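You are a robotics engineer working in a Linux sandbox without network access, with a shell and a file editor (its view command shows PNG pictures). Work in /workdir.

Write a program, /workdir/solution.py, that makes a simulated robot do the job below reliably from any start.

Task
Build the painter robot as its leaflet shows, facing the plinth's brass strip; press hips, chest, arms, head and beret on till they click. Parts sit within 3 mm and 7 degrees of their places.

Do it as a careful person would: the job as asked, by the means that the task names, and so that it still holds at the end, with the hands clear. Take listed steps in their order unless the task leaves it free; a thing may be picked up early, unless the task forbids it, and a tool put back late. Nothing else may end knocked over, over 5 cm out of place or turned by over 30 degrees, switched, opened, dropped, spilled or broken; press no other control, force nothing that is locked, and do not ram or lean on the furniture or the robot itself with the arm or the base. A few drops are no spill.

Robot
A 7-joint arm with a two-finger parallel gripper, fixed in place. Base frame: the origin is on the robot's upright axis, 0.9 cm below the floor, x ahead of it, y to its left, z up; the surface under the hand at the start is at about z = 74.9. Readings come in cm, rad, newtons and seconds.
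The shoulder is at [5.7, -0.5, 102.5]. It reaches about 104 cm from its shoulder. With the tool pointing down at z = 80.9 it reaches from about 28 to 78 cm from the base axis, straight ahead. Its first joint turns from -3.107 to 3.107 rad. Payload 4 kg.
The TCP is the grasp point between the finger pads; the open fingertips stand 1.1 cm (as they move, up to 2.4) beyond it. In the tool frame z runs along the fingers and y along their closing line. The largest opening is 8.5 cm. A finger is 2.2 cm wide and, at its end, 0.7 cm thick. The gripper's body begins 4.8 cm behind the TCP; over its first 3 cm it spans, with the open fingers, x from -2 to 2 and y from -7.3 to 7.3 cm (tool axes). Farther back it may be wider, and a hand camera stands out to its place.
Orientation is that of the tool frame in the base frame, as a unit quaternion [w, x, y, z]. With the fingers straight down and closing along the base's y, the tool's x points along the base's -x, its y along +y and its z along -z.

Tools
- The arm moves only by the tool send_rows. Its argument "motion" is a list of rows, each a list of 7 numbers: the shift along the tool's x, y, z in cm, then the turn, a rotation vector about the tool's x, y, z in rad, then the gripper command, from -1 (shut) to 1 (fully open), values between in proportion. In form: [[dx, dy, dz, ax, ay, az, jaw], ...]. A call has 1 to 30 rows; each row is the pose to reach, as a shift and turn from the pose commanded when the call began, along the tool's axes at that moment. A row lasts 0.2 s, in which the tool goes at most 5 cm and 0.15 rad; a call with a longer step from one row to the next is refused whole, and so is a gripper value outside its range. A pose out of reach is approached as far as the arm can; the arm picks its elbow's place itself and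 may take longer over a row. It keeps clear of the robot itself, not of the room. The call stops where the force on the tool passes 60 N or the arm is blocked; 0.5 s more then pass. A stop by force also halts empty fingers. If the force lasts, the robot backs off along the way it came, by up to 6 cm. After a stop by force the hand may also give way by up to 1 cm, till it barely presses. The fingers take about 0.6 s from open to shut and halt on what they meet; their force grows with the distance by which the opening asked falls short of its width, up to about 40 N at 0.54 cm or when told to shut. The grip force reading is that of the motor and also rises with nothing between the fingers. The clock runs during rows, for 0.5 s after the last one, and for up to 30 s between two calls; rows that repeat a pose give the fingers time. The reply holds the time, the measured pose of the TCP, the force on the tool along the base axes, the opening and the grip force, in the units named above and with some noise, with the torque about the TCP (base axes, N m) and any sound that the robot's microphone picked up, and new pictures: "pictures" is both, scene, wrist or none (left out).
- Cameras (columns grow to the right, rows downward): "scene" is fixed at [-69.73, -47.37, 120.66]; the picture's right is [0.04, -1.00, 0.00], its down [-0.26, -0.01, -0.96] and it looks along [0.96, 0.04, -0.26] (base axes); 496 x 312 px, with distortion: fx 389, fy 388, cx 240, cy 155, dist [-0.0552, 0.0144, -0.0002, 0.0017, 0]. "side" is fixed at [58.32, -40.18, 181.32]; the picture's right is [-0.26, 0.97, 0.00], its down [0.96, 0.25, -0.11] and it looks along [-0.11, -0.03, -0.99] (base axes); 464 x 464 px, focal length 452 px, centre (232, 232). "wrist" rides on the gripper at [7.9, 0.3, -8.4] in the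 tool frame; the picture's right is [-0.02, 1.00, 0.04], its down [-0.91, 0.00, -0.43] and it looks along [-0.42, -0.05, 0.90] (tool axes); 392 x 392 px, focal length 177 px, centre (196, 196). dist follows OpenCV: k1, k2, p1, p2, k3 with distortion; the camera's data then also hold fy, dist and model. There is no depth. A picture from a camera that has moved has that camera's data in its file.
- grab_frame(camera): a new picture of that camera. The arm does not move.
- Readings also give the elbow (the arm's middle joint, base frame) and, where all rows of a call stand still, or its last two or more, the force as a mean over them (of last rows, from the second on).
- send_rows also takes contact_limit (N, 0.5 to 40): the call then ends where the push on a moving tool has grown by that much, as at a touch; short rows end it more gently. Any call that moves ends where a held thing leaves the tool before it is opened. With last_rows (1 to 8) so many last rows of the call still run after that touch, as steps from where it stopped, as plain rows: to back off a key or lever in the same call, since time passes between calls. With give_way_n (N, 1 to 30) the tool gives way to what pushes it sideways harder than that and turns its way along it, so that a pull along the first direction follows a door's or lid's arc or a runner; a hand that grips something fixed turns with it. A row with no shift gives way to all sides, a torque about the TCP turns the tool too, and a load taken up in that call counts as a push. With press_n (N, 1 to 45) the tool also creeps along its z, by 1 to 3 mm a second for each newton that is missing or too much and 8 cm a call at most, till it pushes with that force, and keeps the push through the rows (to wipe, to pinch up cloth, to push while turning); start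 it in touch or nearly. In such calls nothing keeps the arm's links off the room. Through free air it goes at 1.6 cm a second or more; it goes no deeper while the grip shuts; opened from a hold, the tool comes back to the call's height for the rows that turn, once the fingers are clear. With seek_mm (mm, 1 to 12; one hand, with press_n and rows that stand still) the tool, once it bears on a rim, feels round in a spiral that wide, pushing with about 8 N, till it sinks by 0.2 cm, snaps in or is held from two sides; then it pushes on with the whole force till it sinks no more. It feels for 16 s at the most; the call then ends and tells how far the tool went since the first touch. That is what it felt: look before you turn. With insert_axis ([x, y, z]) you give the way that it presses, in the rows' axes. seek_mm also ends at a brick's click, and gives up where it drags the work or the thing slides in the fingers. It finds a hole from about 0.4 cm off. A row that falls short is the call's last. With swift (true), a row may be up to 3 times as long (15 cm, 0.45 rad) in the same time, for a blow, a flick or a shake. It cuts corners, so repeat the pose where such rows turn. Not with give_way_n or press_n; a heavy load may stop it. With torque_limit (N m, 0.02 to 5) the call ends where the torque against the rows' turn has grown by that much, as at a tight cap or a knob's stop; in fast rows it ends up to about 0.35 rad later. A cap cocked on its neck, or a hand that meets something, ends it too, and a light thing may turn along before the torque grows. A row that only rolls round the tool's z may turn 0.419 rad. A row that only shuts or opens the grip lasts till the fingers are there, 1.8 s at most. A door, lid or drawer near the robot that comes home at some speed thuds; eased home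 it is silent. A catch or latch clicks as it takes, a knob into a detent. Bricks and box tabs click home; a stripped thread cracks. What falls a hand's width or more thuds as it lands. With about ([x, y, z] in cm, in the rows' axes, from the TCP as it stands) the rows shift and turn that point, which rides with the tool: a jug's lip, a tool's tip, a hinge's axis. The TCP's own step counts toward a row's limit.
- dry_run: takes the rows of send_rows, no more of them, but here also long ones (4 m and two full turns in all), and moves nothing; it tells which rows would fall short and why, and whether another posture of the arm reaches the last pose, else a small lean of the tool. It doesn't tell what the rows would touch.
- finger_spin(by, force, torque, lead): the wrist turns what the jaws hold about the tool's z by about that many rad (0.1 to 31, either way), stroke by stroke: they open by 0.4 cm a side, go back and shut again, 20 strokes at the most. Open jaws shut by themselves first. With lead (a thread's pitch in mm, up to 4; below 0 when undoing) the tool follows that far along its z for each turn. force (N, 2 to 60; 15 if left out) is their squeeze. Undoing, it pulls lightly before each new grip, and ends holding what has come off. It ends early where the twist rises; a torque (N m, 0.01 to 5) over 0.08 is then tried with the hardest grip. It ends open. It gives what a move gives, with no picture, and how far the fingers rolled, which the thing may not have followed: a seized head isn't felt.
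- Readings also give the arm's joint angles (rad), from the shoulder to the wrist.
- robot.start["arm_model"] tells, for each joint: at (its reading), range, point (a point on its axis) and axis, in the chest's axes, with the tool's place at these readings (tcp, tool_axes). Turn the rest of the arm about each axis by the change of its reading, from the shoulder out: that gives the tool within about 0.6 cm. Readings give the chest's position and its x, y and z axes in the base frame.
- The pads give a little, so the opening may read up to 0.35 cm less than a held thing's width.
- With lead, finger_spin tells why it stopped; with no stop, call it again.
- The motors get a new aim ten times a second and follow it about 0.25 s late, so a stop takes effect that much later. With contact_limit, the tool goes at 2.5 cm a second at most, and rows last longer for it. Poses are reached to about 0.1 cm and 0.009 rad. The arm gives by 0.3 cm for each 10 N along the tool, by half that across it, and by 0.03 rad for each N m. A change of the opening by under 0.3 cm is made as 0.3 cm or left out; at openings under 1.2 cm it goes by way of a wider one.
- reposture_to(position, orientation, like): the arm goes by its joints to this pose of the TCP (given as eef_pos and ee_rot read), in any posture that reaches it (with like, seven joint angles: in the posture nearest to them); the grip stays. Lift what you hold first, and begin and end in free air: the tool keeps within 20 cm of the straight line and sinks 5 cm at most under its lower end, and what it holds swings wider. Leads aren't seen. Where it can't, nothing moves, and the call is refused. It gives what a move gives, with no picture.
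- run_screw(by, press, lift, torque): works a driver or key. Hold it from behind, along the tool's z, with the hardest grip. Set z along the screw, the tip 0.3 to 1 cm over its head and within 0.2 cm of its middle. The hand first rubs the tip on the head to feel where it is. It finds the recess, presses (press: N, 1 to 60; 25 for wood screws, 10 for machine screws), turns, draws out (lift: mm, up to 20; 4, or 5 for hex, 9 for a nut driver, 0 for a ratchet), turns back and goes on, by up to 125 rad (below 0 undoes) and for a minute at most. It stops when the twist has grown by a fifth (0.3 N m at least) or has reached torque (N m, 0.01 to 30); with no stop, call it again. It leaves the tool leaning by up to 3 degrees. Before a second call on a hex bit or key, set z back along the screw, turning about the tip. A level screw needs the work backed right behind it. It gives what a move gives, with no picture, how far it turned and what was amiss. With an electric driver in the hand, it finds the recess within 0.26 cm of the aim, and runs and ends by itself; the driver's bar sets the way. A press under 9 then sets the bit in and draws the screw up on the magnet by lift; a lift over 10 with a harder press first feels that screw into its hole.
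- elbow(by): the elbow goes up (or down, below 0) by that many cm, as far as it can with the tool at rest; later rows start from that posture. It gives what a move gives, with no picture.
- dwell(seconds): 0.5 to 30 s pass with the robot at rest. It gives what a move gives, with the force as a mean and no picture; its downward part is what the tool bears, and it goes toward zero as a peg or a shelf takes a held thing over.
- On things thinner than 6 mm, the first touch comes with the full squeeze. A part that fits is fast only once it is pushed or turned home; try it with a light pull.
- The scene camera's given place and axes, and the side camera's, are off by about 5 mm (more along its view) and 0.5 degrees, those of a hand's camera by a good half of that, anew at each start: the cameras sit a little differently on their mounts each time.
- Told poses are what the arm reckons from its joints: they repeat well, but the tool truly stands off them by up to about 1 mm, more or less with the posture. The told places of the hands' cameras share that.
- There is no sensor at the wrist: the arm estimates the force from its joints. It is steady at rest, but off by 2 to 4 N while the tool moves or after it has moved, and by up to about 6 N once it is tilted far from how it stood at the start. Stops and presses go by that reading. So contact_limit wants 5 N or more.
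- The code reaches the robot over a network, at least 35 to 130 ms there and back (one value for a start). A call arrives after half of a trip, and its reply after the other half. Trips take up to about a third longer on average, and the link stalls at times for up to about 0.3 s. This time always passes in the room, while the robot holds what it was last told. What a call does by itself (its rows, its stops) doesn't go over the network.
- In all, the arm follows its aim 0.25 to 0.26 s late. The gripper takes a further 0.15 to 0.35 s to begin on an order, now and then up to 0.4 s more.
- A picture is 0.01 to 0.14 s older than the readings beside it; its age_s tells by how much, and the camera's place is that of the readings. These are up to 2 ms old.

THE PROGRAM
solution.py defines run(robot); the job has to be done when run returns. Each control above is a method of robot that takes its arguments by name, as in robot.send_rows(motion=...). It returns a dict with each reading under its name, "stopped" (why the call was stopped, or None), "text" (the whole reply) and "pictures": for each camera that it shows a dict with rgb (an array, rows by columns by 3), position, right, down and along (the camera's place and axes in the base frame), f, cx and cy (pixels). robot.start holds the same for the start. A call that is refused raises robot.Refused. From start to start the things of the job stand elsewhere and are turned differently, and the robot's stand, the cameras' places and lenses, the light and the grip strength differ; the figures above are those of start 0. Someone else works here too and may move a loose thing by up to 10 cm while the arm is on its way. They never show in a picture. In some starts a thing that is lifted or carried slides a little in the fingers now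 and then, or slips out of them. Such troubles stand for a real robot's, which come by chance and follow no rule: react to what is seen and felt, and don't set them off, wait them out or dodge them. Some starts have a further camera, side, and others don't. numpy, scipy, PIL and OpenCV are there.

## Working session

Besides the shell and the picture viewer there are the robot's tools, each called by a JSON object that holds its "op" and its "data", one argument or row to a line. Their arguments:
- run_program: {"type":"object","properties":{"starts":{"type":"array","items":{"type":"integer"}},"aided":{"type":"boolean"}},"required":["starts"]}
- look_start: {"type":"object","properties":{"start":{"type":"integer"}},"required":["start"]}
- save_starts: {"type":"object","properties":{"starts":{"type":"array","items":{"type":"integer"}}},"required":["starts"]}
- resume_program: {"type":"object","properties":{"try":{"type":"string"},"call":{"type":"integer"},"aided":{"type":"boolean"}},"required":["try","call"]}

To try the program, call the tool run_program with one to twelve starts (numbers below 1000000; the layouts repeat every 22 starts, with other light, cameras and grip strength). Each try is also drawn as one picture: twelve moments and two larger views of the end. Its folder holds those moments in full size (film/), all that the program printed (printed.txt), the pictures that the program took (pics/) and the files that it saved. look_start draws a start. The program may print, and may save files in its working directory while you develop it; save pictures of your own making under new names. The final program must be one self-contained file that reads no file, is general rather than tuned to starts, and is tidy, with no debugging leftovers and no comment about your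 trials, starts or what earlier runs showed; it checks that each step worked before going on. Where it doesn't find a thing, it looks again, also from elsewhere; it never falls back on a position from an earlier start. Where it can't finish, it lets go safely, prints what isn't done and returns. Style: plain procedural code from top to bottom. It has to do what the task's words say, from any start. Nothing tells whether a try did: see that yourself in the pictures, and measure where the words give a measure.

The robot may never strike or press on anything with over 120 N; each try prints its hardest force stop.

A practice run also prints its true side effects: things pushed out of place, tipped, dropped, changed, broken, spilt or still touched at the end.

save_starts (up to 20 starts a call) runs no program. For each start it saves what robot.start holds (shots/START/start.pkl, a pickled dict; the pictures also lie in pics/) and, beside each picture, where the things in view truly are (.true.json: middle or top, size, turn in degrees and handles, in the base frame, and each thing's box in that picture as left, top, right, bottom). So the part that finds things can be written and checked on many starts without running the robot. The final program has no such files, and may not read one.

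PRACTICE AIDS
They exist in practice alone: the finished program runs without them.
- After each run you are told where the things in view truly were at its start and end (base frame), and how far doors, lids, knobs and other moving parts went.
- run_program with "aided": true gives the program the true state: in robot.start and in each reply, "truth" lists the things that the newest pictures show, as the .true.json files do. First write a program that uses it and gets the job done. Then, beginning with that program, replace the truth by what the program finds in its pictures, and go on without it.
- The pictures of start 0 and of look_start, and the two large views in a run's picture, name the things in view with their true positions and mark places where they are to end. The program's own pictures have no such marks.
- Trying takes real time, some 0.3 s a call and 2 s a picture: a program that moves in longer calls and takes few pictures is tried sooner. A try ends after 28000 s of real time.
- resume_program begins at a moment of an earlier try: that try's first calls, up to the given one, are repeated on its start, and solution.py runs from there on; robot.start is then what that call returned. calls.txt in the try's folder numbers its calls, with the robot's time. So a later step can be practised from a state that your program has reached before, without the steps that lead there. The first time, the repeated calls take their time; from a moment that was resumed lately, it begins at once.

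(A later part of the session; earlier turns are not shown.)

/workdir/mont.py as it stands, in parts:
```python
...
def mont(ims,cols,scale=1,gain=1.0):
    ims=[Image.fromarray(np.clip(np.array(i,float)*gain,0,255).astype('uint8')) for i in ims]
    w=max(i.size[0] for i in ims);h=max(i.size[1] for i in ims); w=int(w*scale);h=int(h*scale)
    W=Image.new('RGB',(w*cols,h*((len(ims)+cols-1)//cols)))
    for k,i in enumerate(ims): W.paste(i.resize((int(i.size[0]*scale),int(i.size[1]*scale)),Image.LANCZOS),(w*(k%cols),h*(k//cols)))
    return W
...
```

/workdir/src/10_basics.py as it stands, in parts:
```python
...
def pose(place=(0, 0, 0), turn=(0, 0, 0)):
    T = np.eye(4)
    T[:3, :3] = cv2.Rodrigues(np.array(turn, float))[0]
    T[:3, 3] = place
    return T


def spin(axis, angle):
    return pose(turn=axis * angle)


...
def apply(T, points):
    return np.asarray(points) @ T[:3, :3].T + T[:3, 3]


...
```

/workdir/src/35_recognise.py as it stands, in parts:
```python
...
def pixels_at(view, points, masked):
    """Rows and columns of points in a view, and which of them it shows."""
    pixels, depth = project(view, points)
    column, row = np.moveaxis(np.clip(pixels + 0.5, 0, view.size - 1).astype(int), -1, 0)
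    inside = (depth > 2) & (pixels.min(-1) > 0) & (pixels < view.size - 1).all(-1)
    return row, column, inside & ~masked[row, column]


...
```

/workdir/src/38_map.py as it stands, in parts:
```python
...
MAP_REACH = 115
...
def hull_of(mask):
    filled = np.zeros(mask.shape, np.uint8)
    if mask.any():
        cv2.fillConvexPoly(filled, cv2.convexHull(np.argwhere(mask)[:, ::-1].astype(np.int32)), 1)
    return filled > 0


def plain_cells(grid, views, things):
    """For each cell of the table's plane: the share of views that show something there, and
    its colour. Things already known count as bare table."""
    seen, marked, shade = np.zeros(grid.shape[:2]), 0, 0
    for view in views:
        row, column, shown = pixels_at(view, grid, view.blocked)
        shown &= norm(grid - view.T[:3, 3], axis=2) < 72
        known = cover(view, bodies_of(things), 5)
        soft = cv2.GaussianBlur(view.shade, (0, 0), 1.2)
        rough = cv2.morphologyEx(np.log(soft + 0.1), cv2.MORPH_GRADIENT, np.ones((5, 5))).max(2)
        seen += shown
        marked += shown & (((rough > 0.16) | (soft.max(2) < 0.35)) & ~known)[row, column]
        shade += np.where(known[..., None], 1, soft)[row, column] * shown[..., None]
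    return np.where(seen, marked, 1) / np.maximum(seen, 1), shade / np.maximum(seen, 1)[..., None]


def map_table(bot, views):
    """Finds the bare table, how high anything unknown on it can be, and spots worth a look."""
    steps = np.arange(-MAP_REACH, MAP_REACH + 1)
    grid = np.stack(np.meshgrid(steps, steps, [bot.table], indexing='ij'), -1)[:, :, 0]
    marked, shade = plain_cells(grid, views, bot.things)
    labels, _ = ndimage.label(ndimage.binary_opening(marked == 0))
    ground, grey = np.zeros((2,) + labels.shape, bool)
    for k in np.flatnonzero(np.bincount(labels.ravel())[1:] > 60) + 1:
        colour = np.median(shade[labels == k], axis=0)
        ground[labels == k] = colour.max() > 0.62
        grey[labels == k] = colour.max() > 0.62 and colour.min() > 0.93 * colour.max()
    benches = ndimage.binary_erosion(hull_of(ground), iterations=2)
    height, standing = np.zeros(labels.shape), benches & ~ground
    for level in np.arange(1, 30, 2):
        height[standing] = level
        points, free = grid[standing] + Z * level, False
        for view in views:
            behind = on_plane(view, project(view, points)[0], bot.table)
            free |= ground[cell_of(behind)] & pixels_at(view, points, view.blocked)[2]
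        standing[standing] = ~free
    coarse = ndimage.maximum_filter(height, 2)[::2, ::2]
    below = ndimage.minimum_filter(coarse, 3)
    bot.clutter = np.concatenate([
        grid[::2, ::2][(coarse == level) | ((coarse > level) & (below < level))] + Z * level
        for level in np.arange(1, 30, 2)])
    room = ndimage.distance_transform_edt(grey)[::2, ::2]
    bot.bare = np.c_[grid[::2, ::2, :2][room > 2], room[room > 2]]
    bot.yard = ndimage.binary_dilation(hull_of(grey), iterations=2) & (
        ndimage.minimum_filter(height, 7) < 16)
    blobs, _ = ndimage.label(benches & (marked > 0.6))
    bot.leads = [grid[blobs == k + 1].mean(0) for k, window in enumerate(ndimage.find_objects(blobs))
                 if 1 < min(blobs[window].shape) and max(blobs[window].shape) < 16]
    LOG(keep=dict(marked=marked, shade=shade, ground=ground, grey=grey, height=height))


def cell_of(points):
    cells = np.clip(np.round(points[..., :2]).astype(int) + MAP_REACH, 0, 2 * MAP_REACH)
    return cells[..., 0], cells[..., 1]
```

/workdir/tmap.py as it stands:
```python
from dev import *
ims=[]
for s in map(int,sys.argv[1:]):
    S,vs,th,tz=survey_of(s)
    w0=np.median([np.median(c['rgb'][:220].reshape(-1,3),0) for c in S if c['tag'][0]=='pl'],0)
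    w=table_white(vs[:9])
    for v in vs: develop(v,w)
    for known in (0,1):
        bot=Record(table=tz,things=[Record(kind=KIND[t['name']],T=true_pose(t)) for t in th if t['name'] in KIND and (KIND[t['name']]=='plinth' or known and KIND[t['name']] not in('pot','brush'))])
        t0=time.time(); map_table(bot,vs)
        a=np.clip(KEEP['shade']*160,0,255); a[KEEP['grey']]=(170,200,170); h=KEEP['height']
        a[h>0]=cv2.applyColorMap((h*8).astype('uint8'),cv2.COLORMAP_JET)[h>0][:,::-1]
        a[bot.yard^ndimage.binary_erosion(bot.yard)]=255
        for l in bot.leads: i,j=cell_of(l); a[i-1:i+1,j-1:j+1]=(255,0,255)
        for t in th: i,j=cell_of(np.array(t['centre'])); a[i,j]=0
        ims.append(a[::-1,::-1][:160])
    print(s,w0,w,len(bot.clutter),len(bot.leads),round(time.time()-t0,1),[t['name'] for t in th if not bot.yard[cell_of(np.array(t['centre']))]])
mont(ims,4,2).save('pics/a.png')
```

View /workdir/pics/a.png

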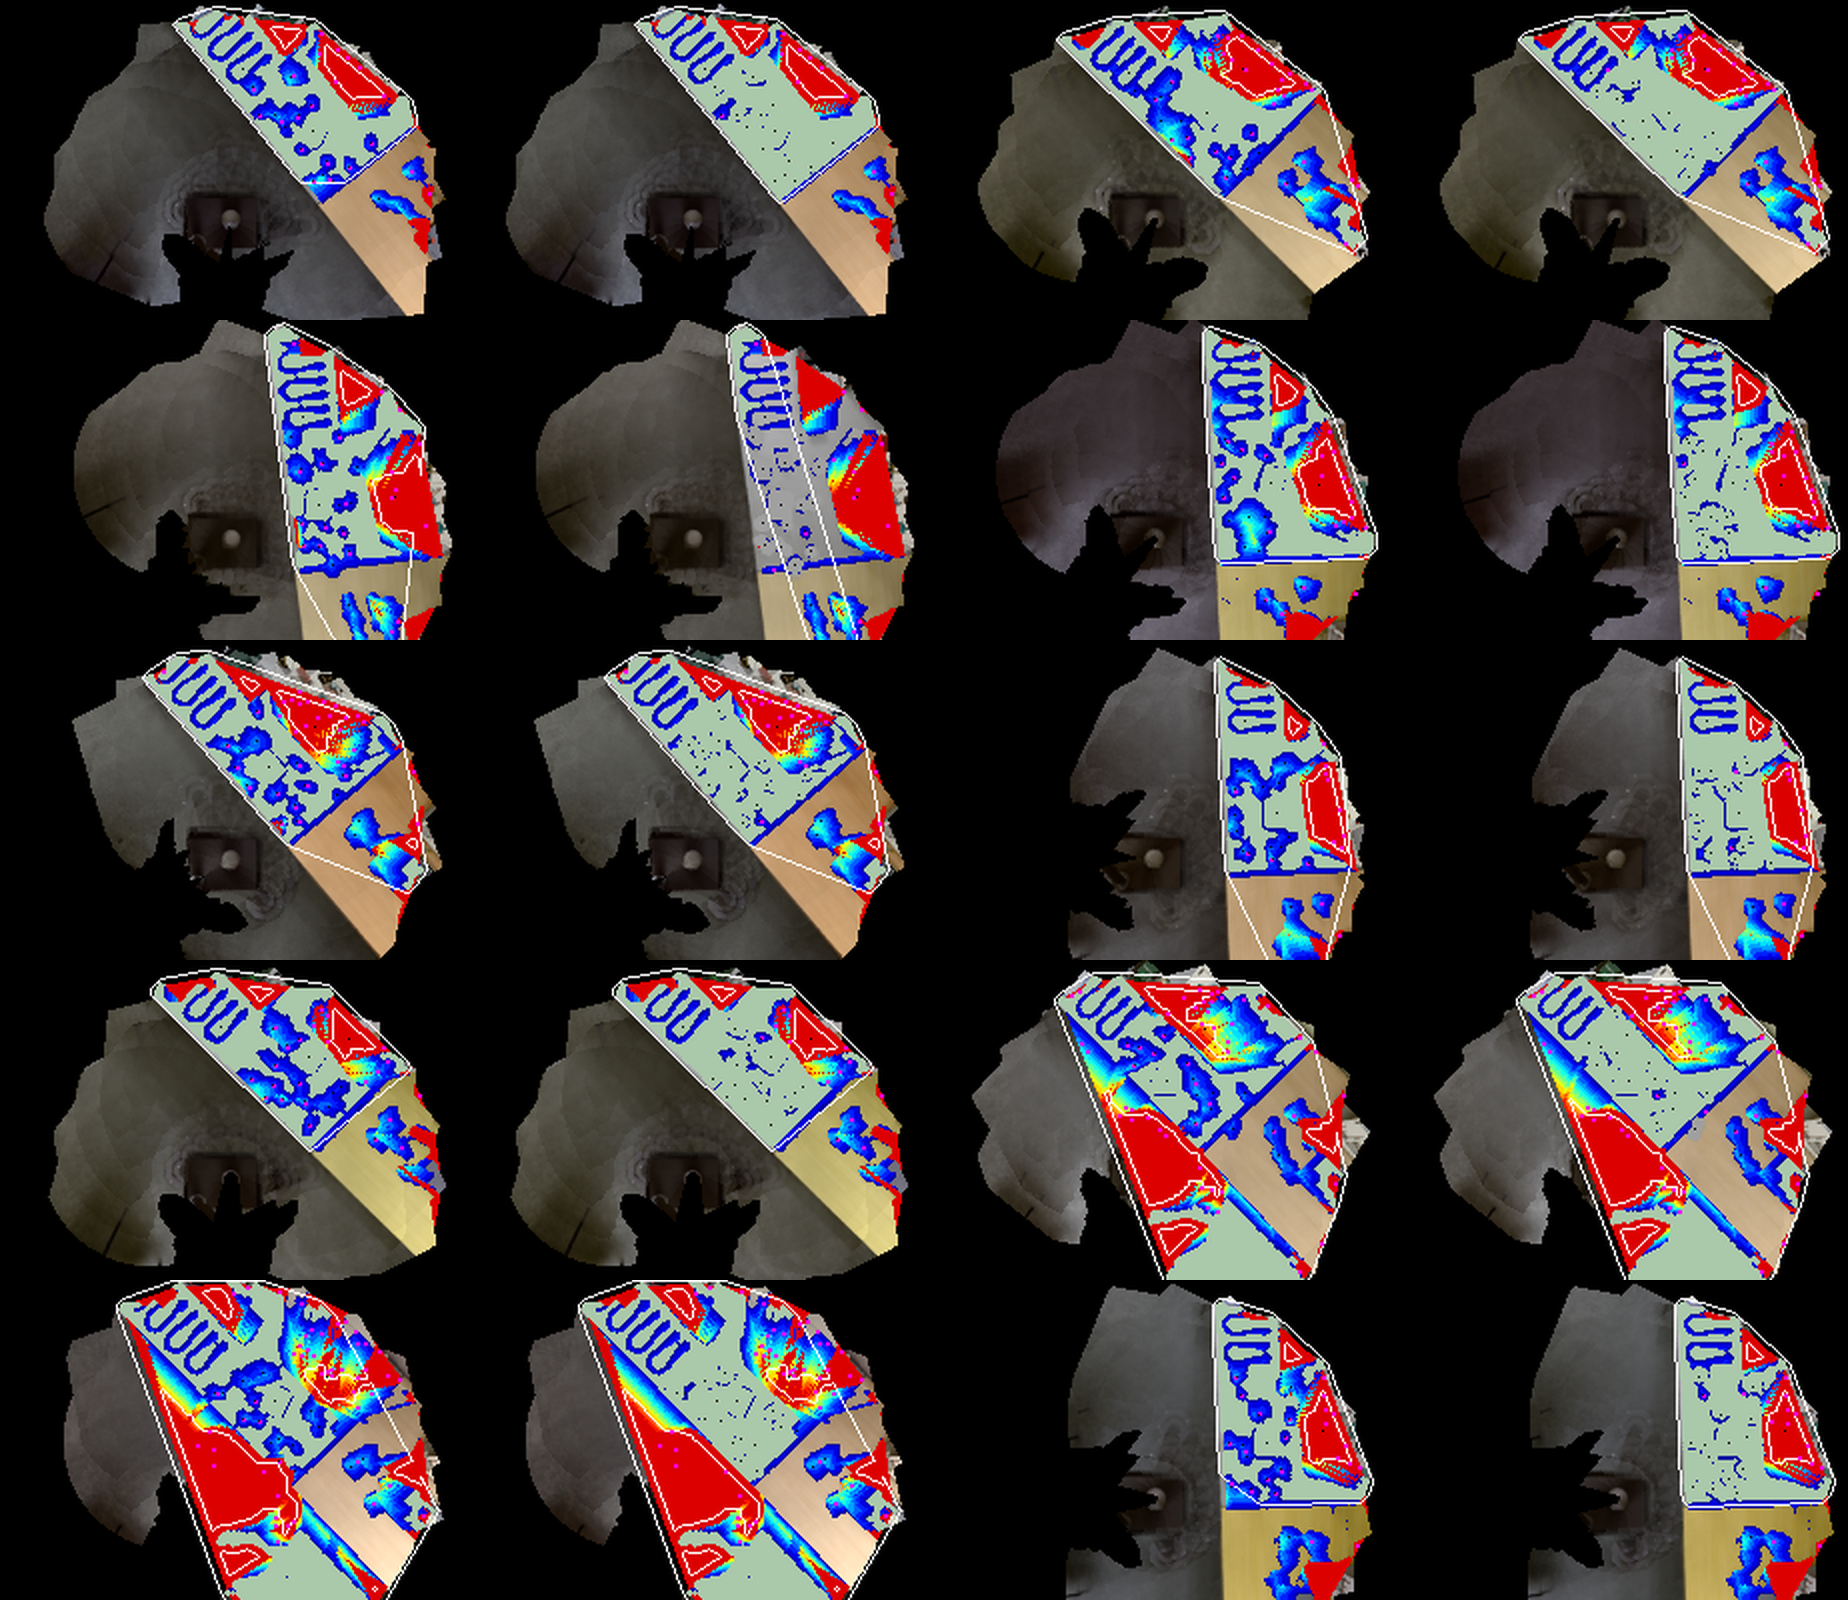

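```bash
cd /workdir && python - <<'E'
p='/workdir/src/38_map.py'; s=open(p).read()
a=s.index("    labels, _ = ndimage.label(ndimage.binary_opening(marked == 0))"); b=s.index("    for level in np.arange(1, 30, 2):\n        height")
s=s[:a]+"""    taken = ndimage.binary_propagation(marked > 0.6, mask=ndimage.binary_opening(marked > 0))
    bare = ndimage.binary_opening(~taken & (shade.max(2) > 0.55))
    grey = wide_areas(bare & (shade.min(2) > 0.87 * shade.max(2)))
    grey &= ndimage.binary_propagation(norm(grid - bot.built['plinth'].T[:3, 3], axis=2) < 9,
                                       mask=ndimage.binary_dilation(grey, iterations=2))
    ground = grey | wide_areas(bare & (shade[..., 2] < 0.78 * shade[..., 0]) & (shade[..., 0] > 0.75))
    benches = ndimage.binary_erosion(hull_of(ground), iterations=2)
    height, standing = np.zeros(marked.shape), benches & ~ground
"""+s[b:]
s=s.replace("def plain_cells","""def wide_areas(mask):
    labels, _ = ndimage.label(mask)
    return mask & (np.bincount(labels.ravel()) > 80)[labels]


def plain_cells""")
s=s.replace("""    bot.yard = ndimage.binary_dilation(hull_of(grey), iterations=2) & (
        ndimage.minimum_filter(height, 7) < 16)""","""    bot.yard = ((ndimage.distance_transform_edt(~hull_of(grey)) < 12)
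                & (ndimage.minimum_filter(height, 9) < 16))""")
open(p,'w').write(s)
p='/workdir/tmap.py'; s=open(p).read()
s=s.replace("        t0=time.time();","        bot.built={'plinth':[t for t in bot.things if t.kind=='plinth'][0]}; t0=time.time();")
s=s.replace("        ims.append","        if known: ims.append")
open(p,'w').write(s)
E
OMP_NUM_THREADS=1 python tmap.py 22 24 27 29 30 32 33 37 42 43
```

```text
22 [137.5 125.5 118.5] [145. 134. 127.] 3668 10 0.4 ['mini lamp']
24 [119.  121.5 113. ] [132. 134. 126.] 4827 23 0.4 ['leaflet', 'mini lamp']
27 [126.5 117.  111. ] [140. 131. 125.] 11100 27 0.6 ['leaflet', 'mini lamp']
29 [151.  134.5 116.5] [167. 149. 129.] 4558 16 0.4 ['mini lamp', 'leaflet', 'bronze urn']
30 [164.5 148.5 136.5] [169. 156. 144.] 8764 39 0.5 ['mini lamp', 'leaflet', 'bronze urn']
32 [125.  109.   99.5] [135. 119. 111.] 3979 17 0.4 ['mini lamp']
33 [146.  130.5 103.5] [158. 142. 114.] 4470 12 0.4 ['leaflet', 'mini lamp']
37 [151.5 139.5 120. ] [158. 148. 128.] 4733 30 0.4 ['mini lamp', 'mini lamp', 'leaflet']
42 [113.  110.5 108. ] [121. 120. 118.] 5620 32 0.4 ['mini lamp', 'leaflet', 'bronze urn']
43 [159. 148. 132.] [173. 163. 149.] 4220 16 0.4 ['leaflet', 'mini lamp']
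```

View /workdir/pics/a.png

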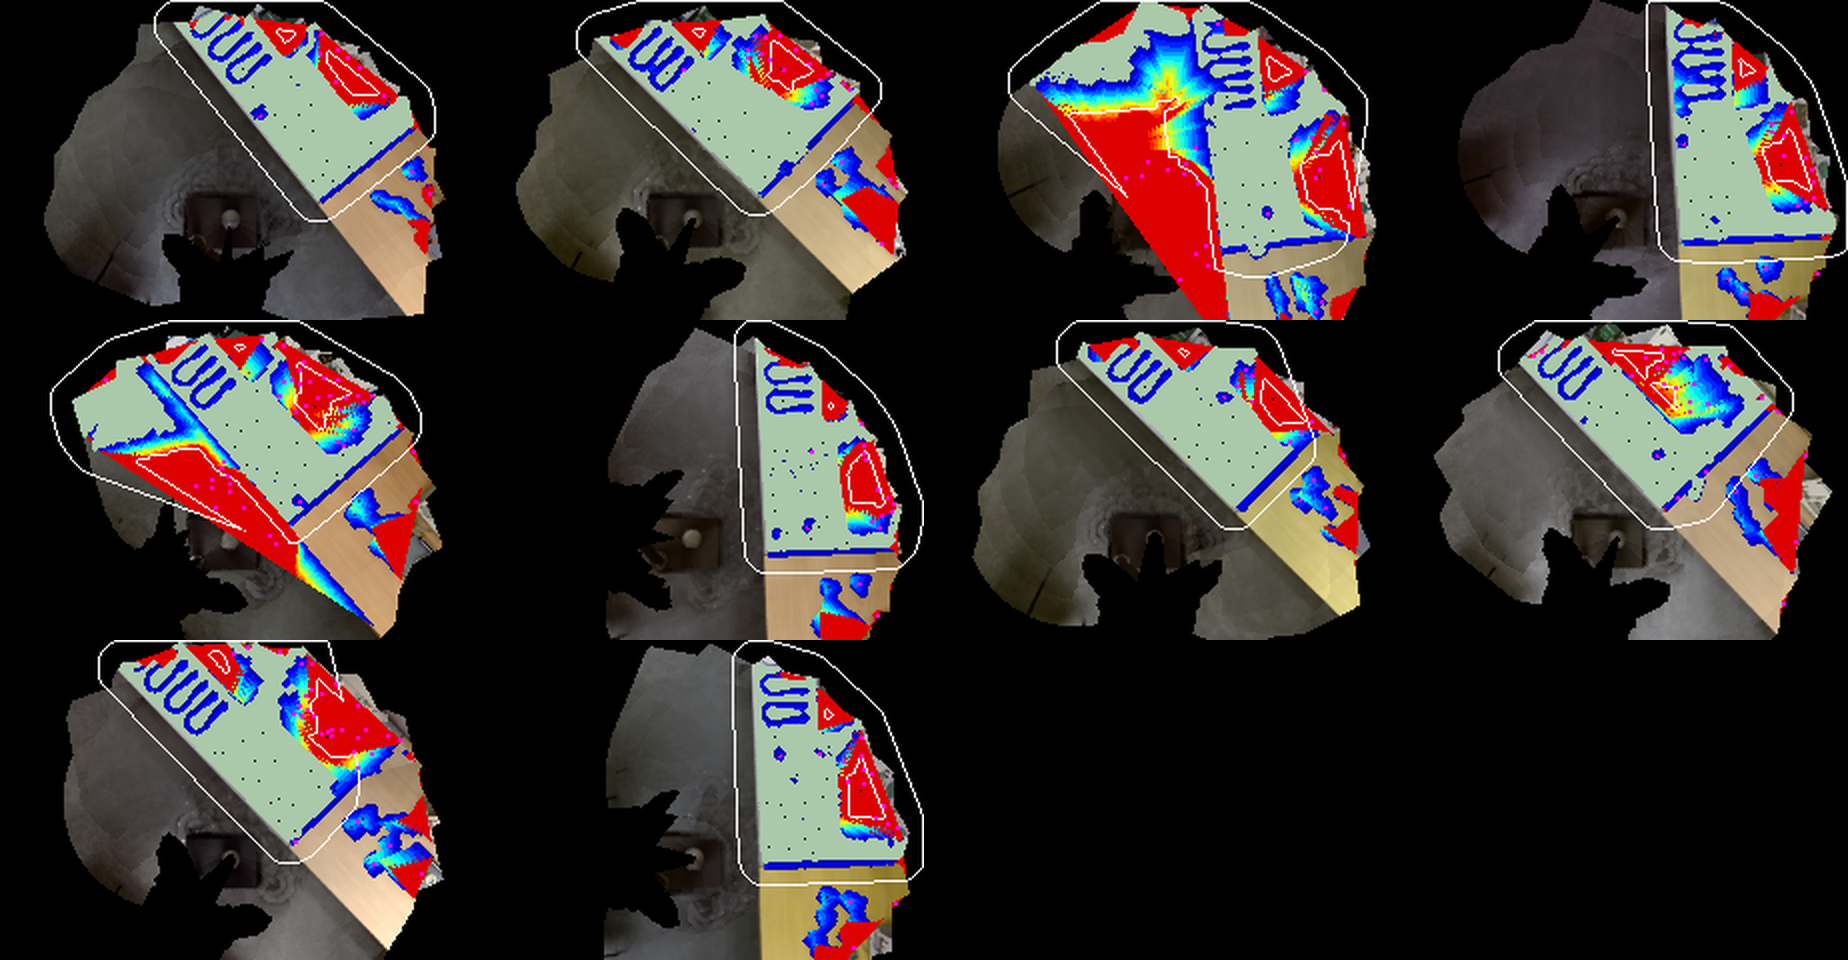

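```bash
cd /workdir && python - <<'E'
p='/workdir/src/38_map.py'; s=open(p).read()
a=s.index("def map_table"); b=s.index("    for level in np.arange(1, 30, 2):\n        height")
s=s[:a]+'''def bench_tops(bot, grid, marked, shade):
    """The bare cells of the plinth's table, and of it and its neighbour, behind the front edge."""
    taken = ndimage.binary_propagation(marked > 0.6, mask=ndimage.binary_opening(marked > 0))
    bare = ndimage.binary_opening(~taken & (shade.max(2) > 0.55))
    grey = wide_areas(bare & (shade.min(2) > 0.87 * shade.max(2)))
    wood = wide_areas(bare & (shade[..., 2] < 0.78 * shade[..., 0]) & (shade[..., 0] > 0.75))
    away = norm(grid - bot.built['plinth'].T[:3, 3], axis=2)
    near = grey & ndimage.binary_propagation(
        away < 12, mask=ndimage.binary_dilation(grey, iterations=2) & (away < 40))
    ways = np.array([spin(Z, angle)[:3, 0] for angle in np.arange(0, 2 * PI, 0.02)])
    edges = np.percentile(grid[near | wood | (away < 4)] @ ways.T, 0.5, axis=0)
    behind = grid @ ways[edges.argmax()] > edges.max() - 2
    return grey & behind, (grey | wood) & behind


def map_table(bot, views):
    """Finds the bare table, how high anything unknown on it can be, and spots worth a look."""
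    steps = np.arange(-MAP_REACH, MAP_REACH + 1)
    grid = np.stack(np.meshgrid(steps, steps, [bot.table], indexing='ij'), -1)[:, :, 0]
    marked, shade = plain_cells(grid, views, bot.things)
    grey, ground = bench_tops(bot, grid, marked, shade)
    benches = ndimage.binary_erosion(hull_of(ground), iterations=2)
    height, standing = np.zeros(marked.shape), benches & ~ground
'''+s[b:]
open(p,'w').write(s)
E
OMP_NUM_THREADS=1 python tmap.py 27 30 37 42
```

```text
27 [126.5 117.  111. ] [140. 131. 125.] 5271 17 0.5 ['leaflet']
30 [164.5 148.5 136.5] [169. 156. 144.] 5296 29 0.4 []
37 [151.5 139.5 120. ] [158. 148. 128.] 4673 30 0.4 ['leaflet']
42 [113.  110.5 108. ] [121. 120. 118.] 5486 32 0.5 ['leaflet']
```

View /workdir/pics/a.png

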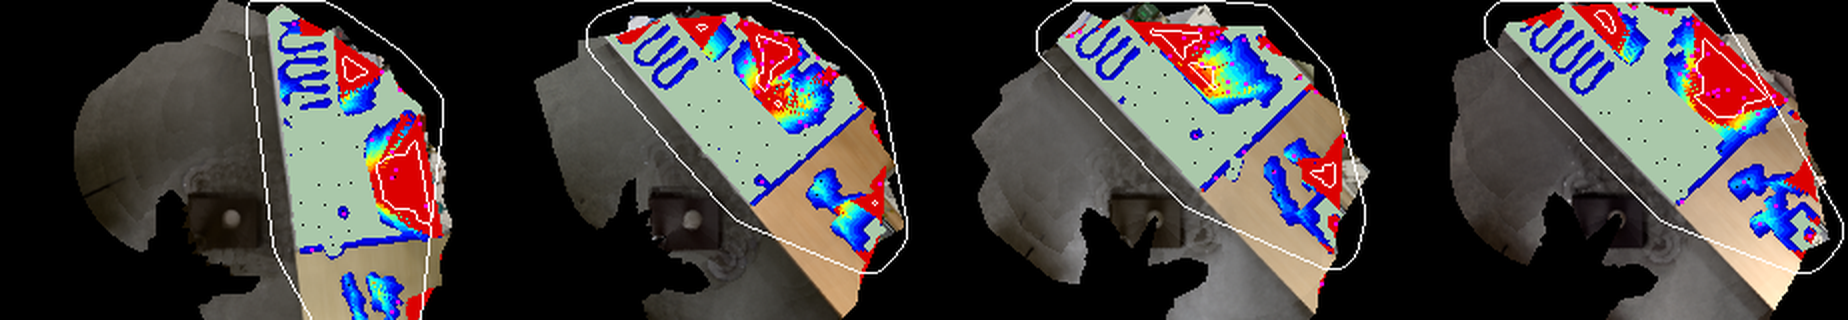

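```bash
cd /workdir && python - <<'E'
p='/workdir/src/38_map.py'; s=open(p).read()
s=s.replace("""    near = grey & ndimage.binary_propagation(
        away < 12, mask=ndimage.binary_dilation(grey, iterations=2) & (away < 40))
""","""    joined = ndimage.binary_dilation(grey, iterations=2)
    near = grey & ndimage.binary_propagation(away < 12, mask=joined & (away < 40))
""")
s=s.replace("""    return grey & behind, (grey | wood) & behind""","""    grey &= ndimage.binary_propagation(near, mask=joined & behind)
    return grey, grey | (wood & behind)""")
s=s.replace("""            free |= ground[cell_of(behind)] & pixels_at(view, points, view.blocked)[2]
""","""            free |= ground[cell_of(behind)] & in_range(view, behind)[2]
""")
s=s.replace("""        row, column, shown = pixels_at(view, grid, view.blocked)
        shown &= norm(grid - view.T[:3, 3], axis=2) < 72
""","""        row, column, shown = in_range(view, grid)
""")
s=s.replace("def plain_cells","""def in_range(view, points):
    row, column, shown = pixels_at(view, points, view.blocked)
    return row, column, shown & (norm(points - view.T[:3, 3], axis=-1) < 72)


def plain_cells""")
open(p,'w').write(s)
p='/workdir/tmap.py'; s=open(p).read()
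s=s.replace("mont(ims","""    for t in th:
        if t['name']=='leaflet' and norm(np.array(t['centre'][:2]))<110:
            T=pose(t['centre'],Z*np.radians(t['yaw'])); print(t)
            for x in (-19,0,19): print([int(h[cell_of(apply(T,(x,y,0)))]) for y in range(-14,15,2)])
mont(ims""")
open(p,'w').write(s)
E
OMP_NUM_THREADS=1 python tmap.py 27 30 37 42
```

```text
27 [126.5 117.  111. ] [140. 131. 125.] 5477 16 0.5 ['leaflet', 'mini lamp']
{'name': 'leaflet', 'centre': [26.6, -82.2, 86.9], 'size': [42.0, 19.3, 26.5], 'yaw': -166.0, 'tilt': 0, 'foot_top_z': [73.6, 100.1]}
[0, 0, 7, 11, 11, 11, 11, 11, 29, 29, 29, 11, 29, 29, 29]
[0, 29, 29, 29, 29, 29, 29, 29, 29, 29, 29, 29, 29, 29, 29]
[0, 1, 9, 9, 15, 15, 29, 29, 29, 29, 29, 29, 29, 29, 29]
30 [164.5 148.5 136.5] [169. 156. 144.] 4740 26 0.5 ['mini lamp', 'leaflet', 'bronze urn']
{'name': 'leaflet', 'centre': [71.6, -41.8, 86.9], 'size': [42.0, 19.3, 26.5], 'yaw': -137.0, 'tilt': 0, 'foot_top_z': [73.6, 100.2]}
[0, 0, 5, 9, 11, 11, 11, 13, 11, 29, 29, 29, 29, 29, 29]
[0, 0, 29, 29, 29, 29, 29, 29, 29, 29, 29, 29, 29, 29, 29]
[0, 0, 7, 9, 9, 9, 13, 19, 11, 9, 17, 15, 13, 11, 5]
37 [151.5 139.5 120. ] [158. 148. 128.] 4841 30 0.5 ['mini lamp', 'mini lamp', 'leaflet']
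{'name': 'leaflet', 'centre': [81.4, -25.3, 87.6], 'size': [42.0, 19.3, 26.5], 'yaw': -137.0, 'tilt': 0, 'foot_top_z': [74.3, 100.8]}
[0, 0, 5, 29, 29, 29, 29, 29, 29, 29, 29, 29, 29, 0, 0]
[0, 0, 29, 29, 29, 27, 25, 25, 23, 21, 19, 17, 15, 13, 11]
[0, 0, 9, 7, 7, 13, 13, 19, 17, 25, 21, 19, 15, 13, 9]
42 [113.  110.5 108. ] [121. 120. 118.] 5785 32 0.5 ['mini lamp', 'leaflet', 'bronze urn']
{'name': 'leaflet', 'centre': [66.9, -47.9, 87.4], 'size': [42.0, 19.3, 26.5], 'yaw': -134.0, 'tilt': 0, 'foot_top_z': [74.1, 100.7]}
[0, 0, 3, 7, 13, 15, 13, 13, 21, 21, 19, 29, 29, 29, 29]
[0, 0, 29, 29, 29, 29, 29, 29, 29, 29, 29, 29, 29, 29, 29]
[1, 1, 9, 9, 9, 19, 21, 17, 17, 19, 17, 17, 29, 29, 29]
```

```bash
cd /workdir && python - <<'E'
p='/workdir/src/38_map.py'; s=open(p).read()
s=s.replace("""        height[standing] = level
""","""        height[standing] = level
        standing = ndimage.binary_dilation(standing, iterations=2) & benches & ~ground
""")
open(p,'w').write(s)
E
OMP_NUM_THREADS=1 python tmap.py 27 30 37 42 24 29 32 43| grep -v name
```

```text
27 [126.5 117.  111. ] [140. 131. 125.] 6563 16 0.5 ['leaflet', 'mini lamp']
[0, 0, 7, 29, 29, 29, 29, 29, 29, 29, 29, 29, 29, 29, 29]
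[0, 29, 29, 29, 29, 29, 29, 29, 29, 29, 29, 29, 29, 29, 29]
[0, 27, 29, 29, 29, 29, 29, 29, 29, 29, 29, 29, 29, 29, 29]
30 [164.5 148.5 136.5] [169. 156. 144.] 5483 26 0.5 ['mini lamp', 'leaflet', 'bronze urn']
[0, 0, 27, 29, 29, 29, 29, 29, 29, 29, 29, 29, 29, 29, 29]
[0, 0, 29, 29, 29, 29, 29, 29, 29, 29, 29, 29, 29, 29, 29]
[0, 0, 7, 9, 21, 23, 23, 19, 19, 29, 29, 29, 29, 29, 29]
37 [151.5 139.5 120. ] [158. 148. 128.] 6153 30 0.5 ['mini lamp', 'mini lamp', 'leaflet']
[0, 0, 29, 29, 29, 29, 29, 29, 29, 29, 29, 29, 29, 0, 0]
[0, 0, 29, 29, 29, 27, 29, 29, 29, 29, 29, 29, 29, 29, 29]
[0, 0, 9, 7, 7, 29, 29, 29, 27, 25, 29, 29, 29, 29, 29]
42 [113.  110.5 108. ] [121. 120. 118.] 7467 32 0.5 ['mini lamp', 'leaflet', 'bronze urn']
[0, 0, 3, 7, 13, 15, 29, 29, 29, 29, 29, 29, 29, 29, 29]
[0, 0, 29, 29, 29, 29, 29, 29, 29, 29, 29, 29, 29, 29, 29]
[1, 7, 9, 15, 15, 19, 21, 29, 29, 29, 29, 29, 29, 29, 29]
24 [119.  121.5 113. ] [132. 134. 126.] 6253 23 0.5 ['leaflet', 'mini lamp']
[0, 0, 29, 29, 29, 29, 29, 29, 29, 29, 29, 29, 29, 29, 29]
[0, 0, 29, 29, 29, 29, 29, 29, 29, 29, 29, 29, 29, 29, 29]
[0, 0, 29, 29, 29, 29, 29, 29, 29, 29, 29, 29, 29, 29, 0]
29 [151.  134.5 116.5] [167. 149. 129.] 6334 16 0.5 ['mini lamp', 'leaflet', 'bronze urn']
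[0, 0, 29, 29, 29, 29, 29, 29, 29, 29, 29, 29, 29, 29, 29]
[0, 0, 29, 29, 29, 29, 29, 29, 29, 29, 29, 29, 29, 29, 29]
[0, 0, 29, 29, 29, 29, 29, 29, 29, 29, 29, 29, 29, 29, 29]
32 [125.  109.   99.5] [135. 119. 111.] 5030 17 0.4 ['mini lamp']
43 [159. 148. 132.] [173. 163. 149.] 5505 16 0.5 ['leaflet', 'mini lamp']
[0, 0, 0, 29, 29, 29, 29, 29, 29, 29, 0, 0, 0, 0, 0]
[0, 0, 0, 29, 29, 29, 29, 29, 29, 29, 29, 29, 29, 0, 0]
[0, 0, 29, 29, 29, 29, 29, 29, 29, 29, 29, 29, 29, 29, 29]
```

View /workdir/pics/a.png

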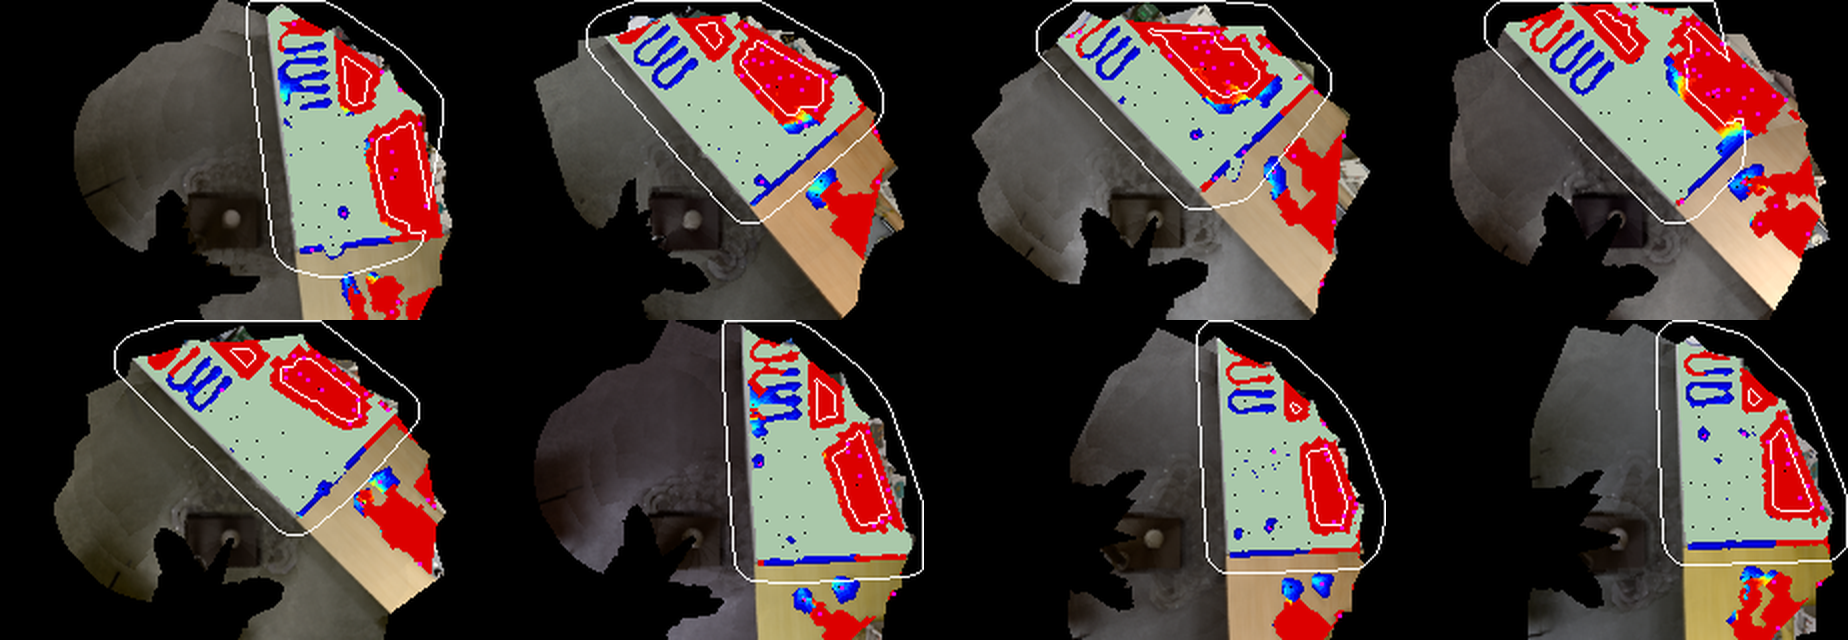

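```bash
cd /workdir && python - <<'E'
p='/workdir/src/38_map.py'; s=open(p).read()
s=s.replace("""        standing = ndimage.binary_dilation(standing, iterations=2) & benches & ~ground
""","""        standing |= ndimage.binary_dilation(standing) & bulky
""")
s=s.replace("""    for level in np.arange(1, 30, 2):
        height""","""    bulky = ndimage.binary_opening(standing & (marked > 0.3), iterations=3)
    for level in np.arange(1, 30, 2):
        height""")
open(p,'w').write(s)
E
OMP_NUM_THREADS=1 python tmap.py 27 30 37 42 24 29 32 43| grep -v name | head -16
```

```text
27 [126.5 117.  111. ] [140. 131. 125.] 5932 16 0.5 ['leaflet', 'mini lamp']
[0, 0, 7, 11, 29, 29, 29, 29, 29, 29, 29, 11, 29, 29, 29]
[0, 29, 29, 29, 29, 29, 29, 29, 29, 29, 29, 29, 29, 29, 29]
[0, 1, 9, 9, 15, 29, 29, 29, 29, 29, 29, 29, 29, 29, 29]
30 [164.5 148.5 136.5] [169. 156. 144.] 5001 26 0.5 ['mini lamp', 'leaflet', 'bronze urn']
[0, 0, 5, 19, 29, 29, 29, 29, 29, 29, 29, 29, 29, 29, 29]
[0, 0, 29, 29, 29, 29, 29, 29, 29, 29, 29, 29, 29, 29, 29]
[0, 0, 7, 9, 9, 23, 23, 19, 11, 9, 17, 15, 13, 11, 5]
37 [151.5 139.5 120. ] [158. 148. 128.] 5137 30 0.5 ['mini lamp', 'mini lamp', 'leaflet']
[0, 0, 29, 29, 29, 29, 29, 29, 29, 29, 29, 29, 29, 0, 0]
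[0, 0, 29, 29, 29, 27, 29, 29, 29, 29, 29, 17, 15, 13, 11]
[0, 0, 9, 7, 7, 13, 13, 29, 17, 25, 21, 19, 15, 13, 9]
42 [113.  110.5 108. ] [121. 120. 118.] 6210 32 0.5 ['mini lamp', 'leaflet', 'bronze urn']
[0, 0, 3, 7, 13, 15, 19, 21, 29, 29, 29, 29, 29, 29, 29]
[0, 0, 29, 29, 29, 29, 29, 29, 29, 29, 29, 29, 29, 29, 29]
[1, 1, 9, 9, 9, 19, 21, 17, 29, 29, 29, 17, 29, 29, 29]
```

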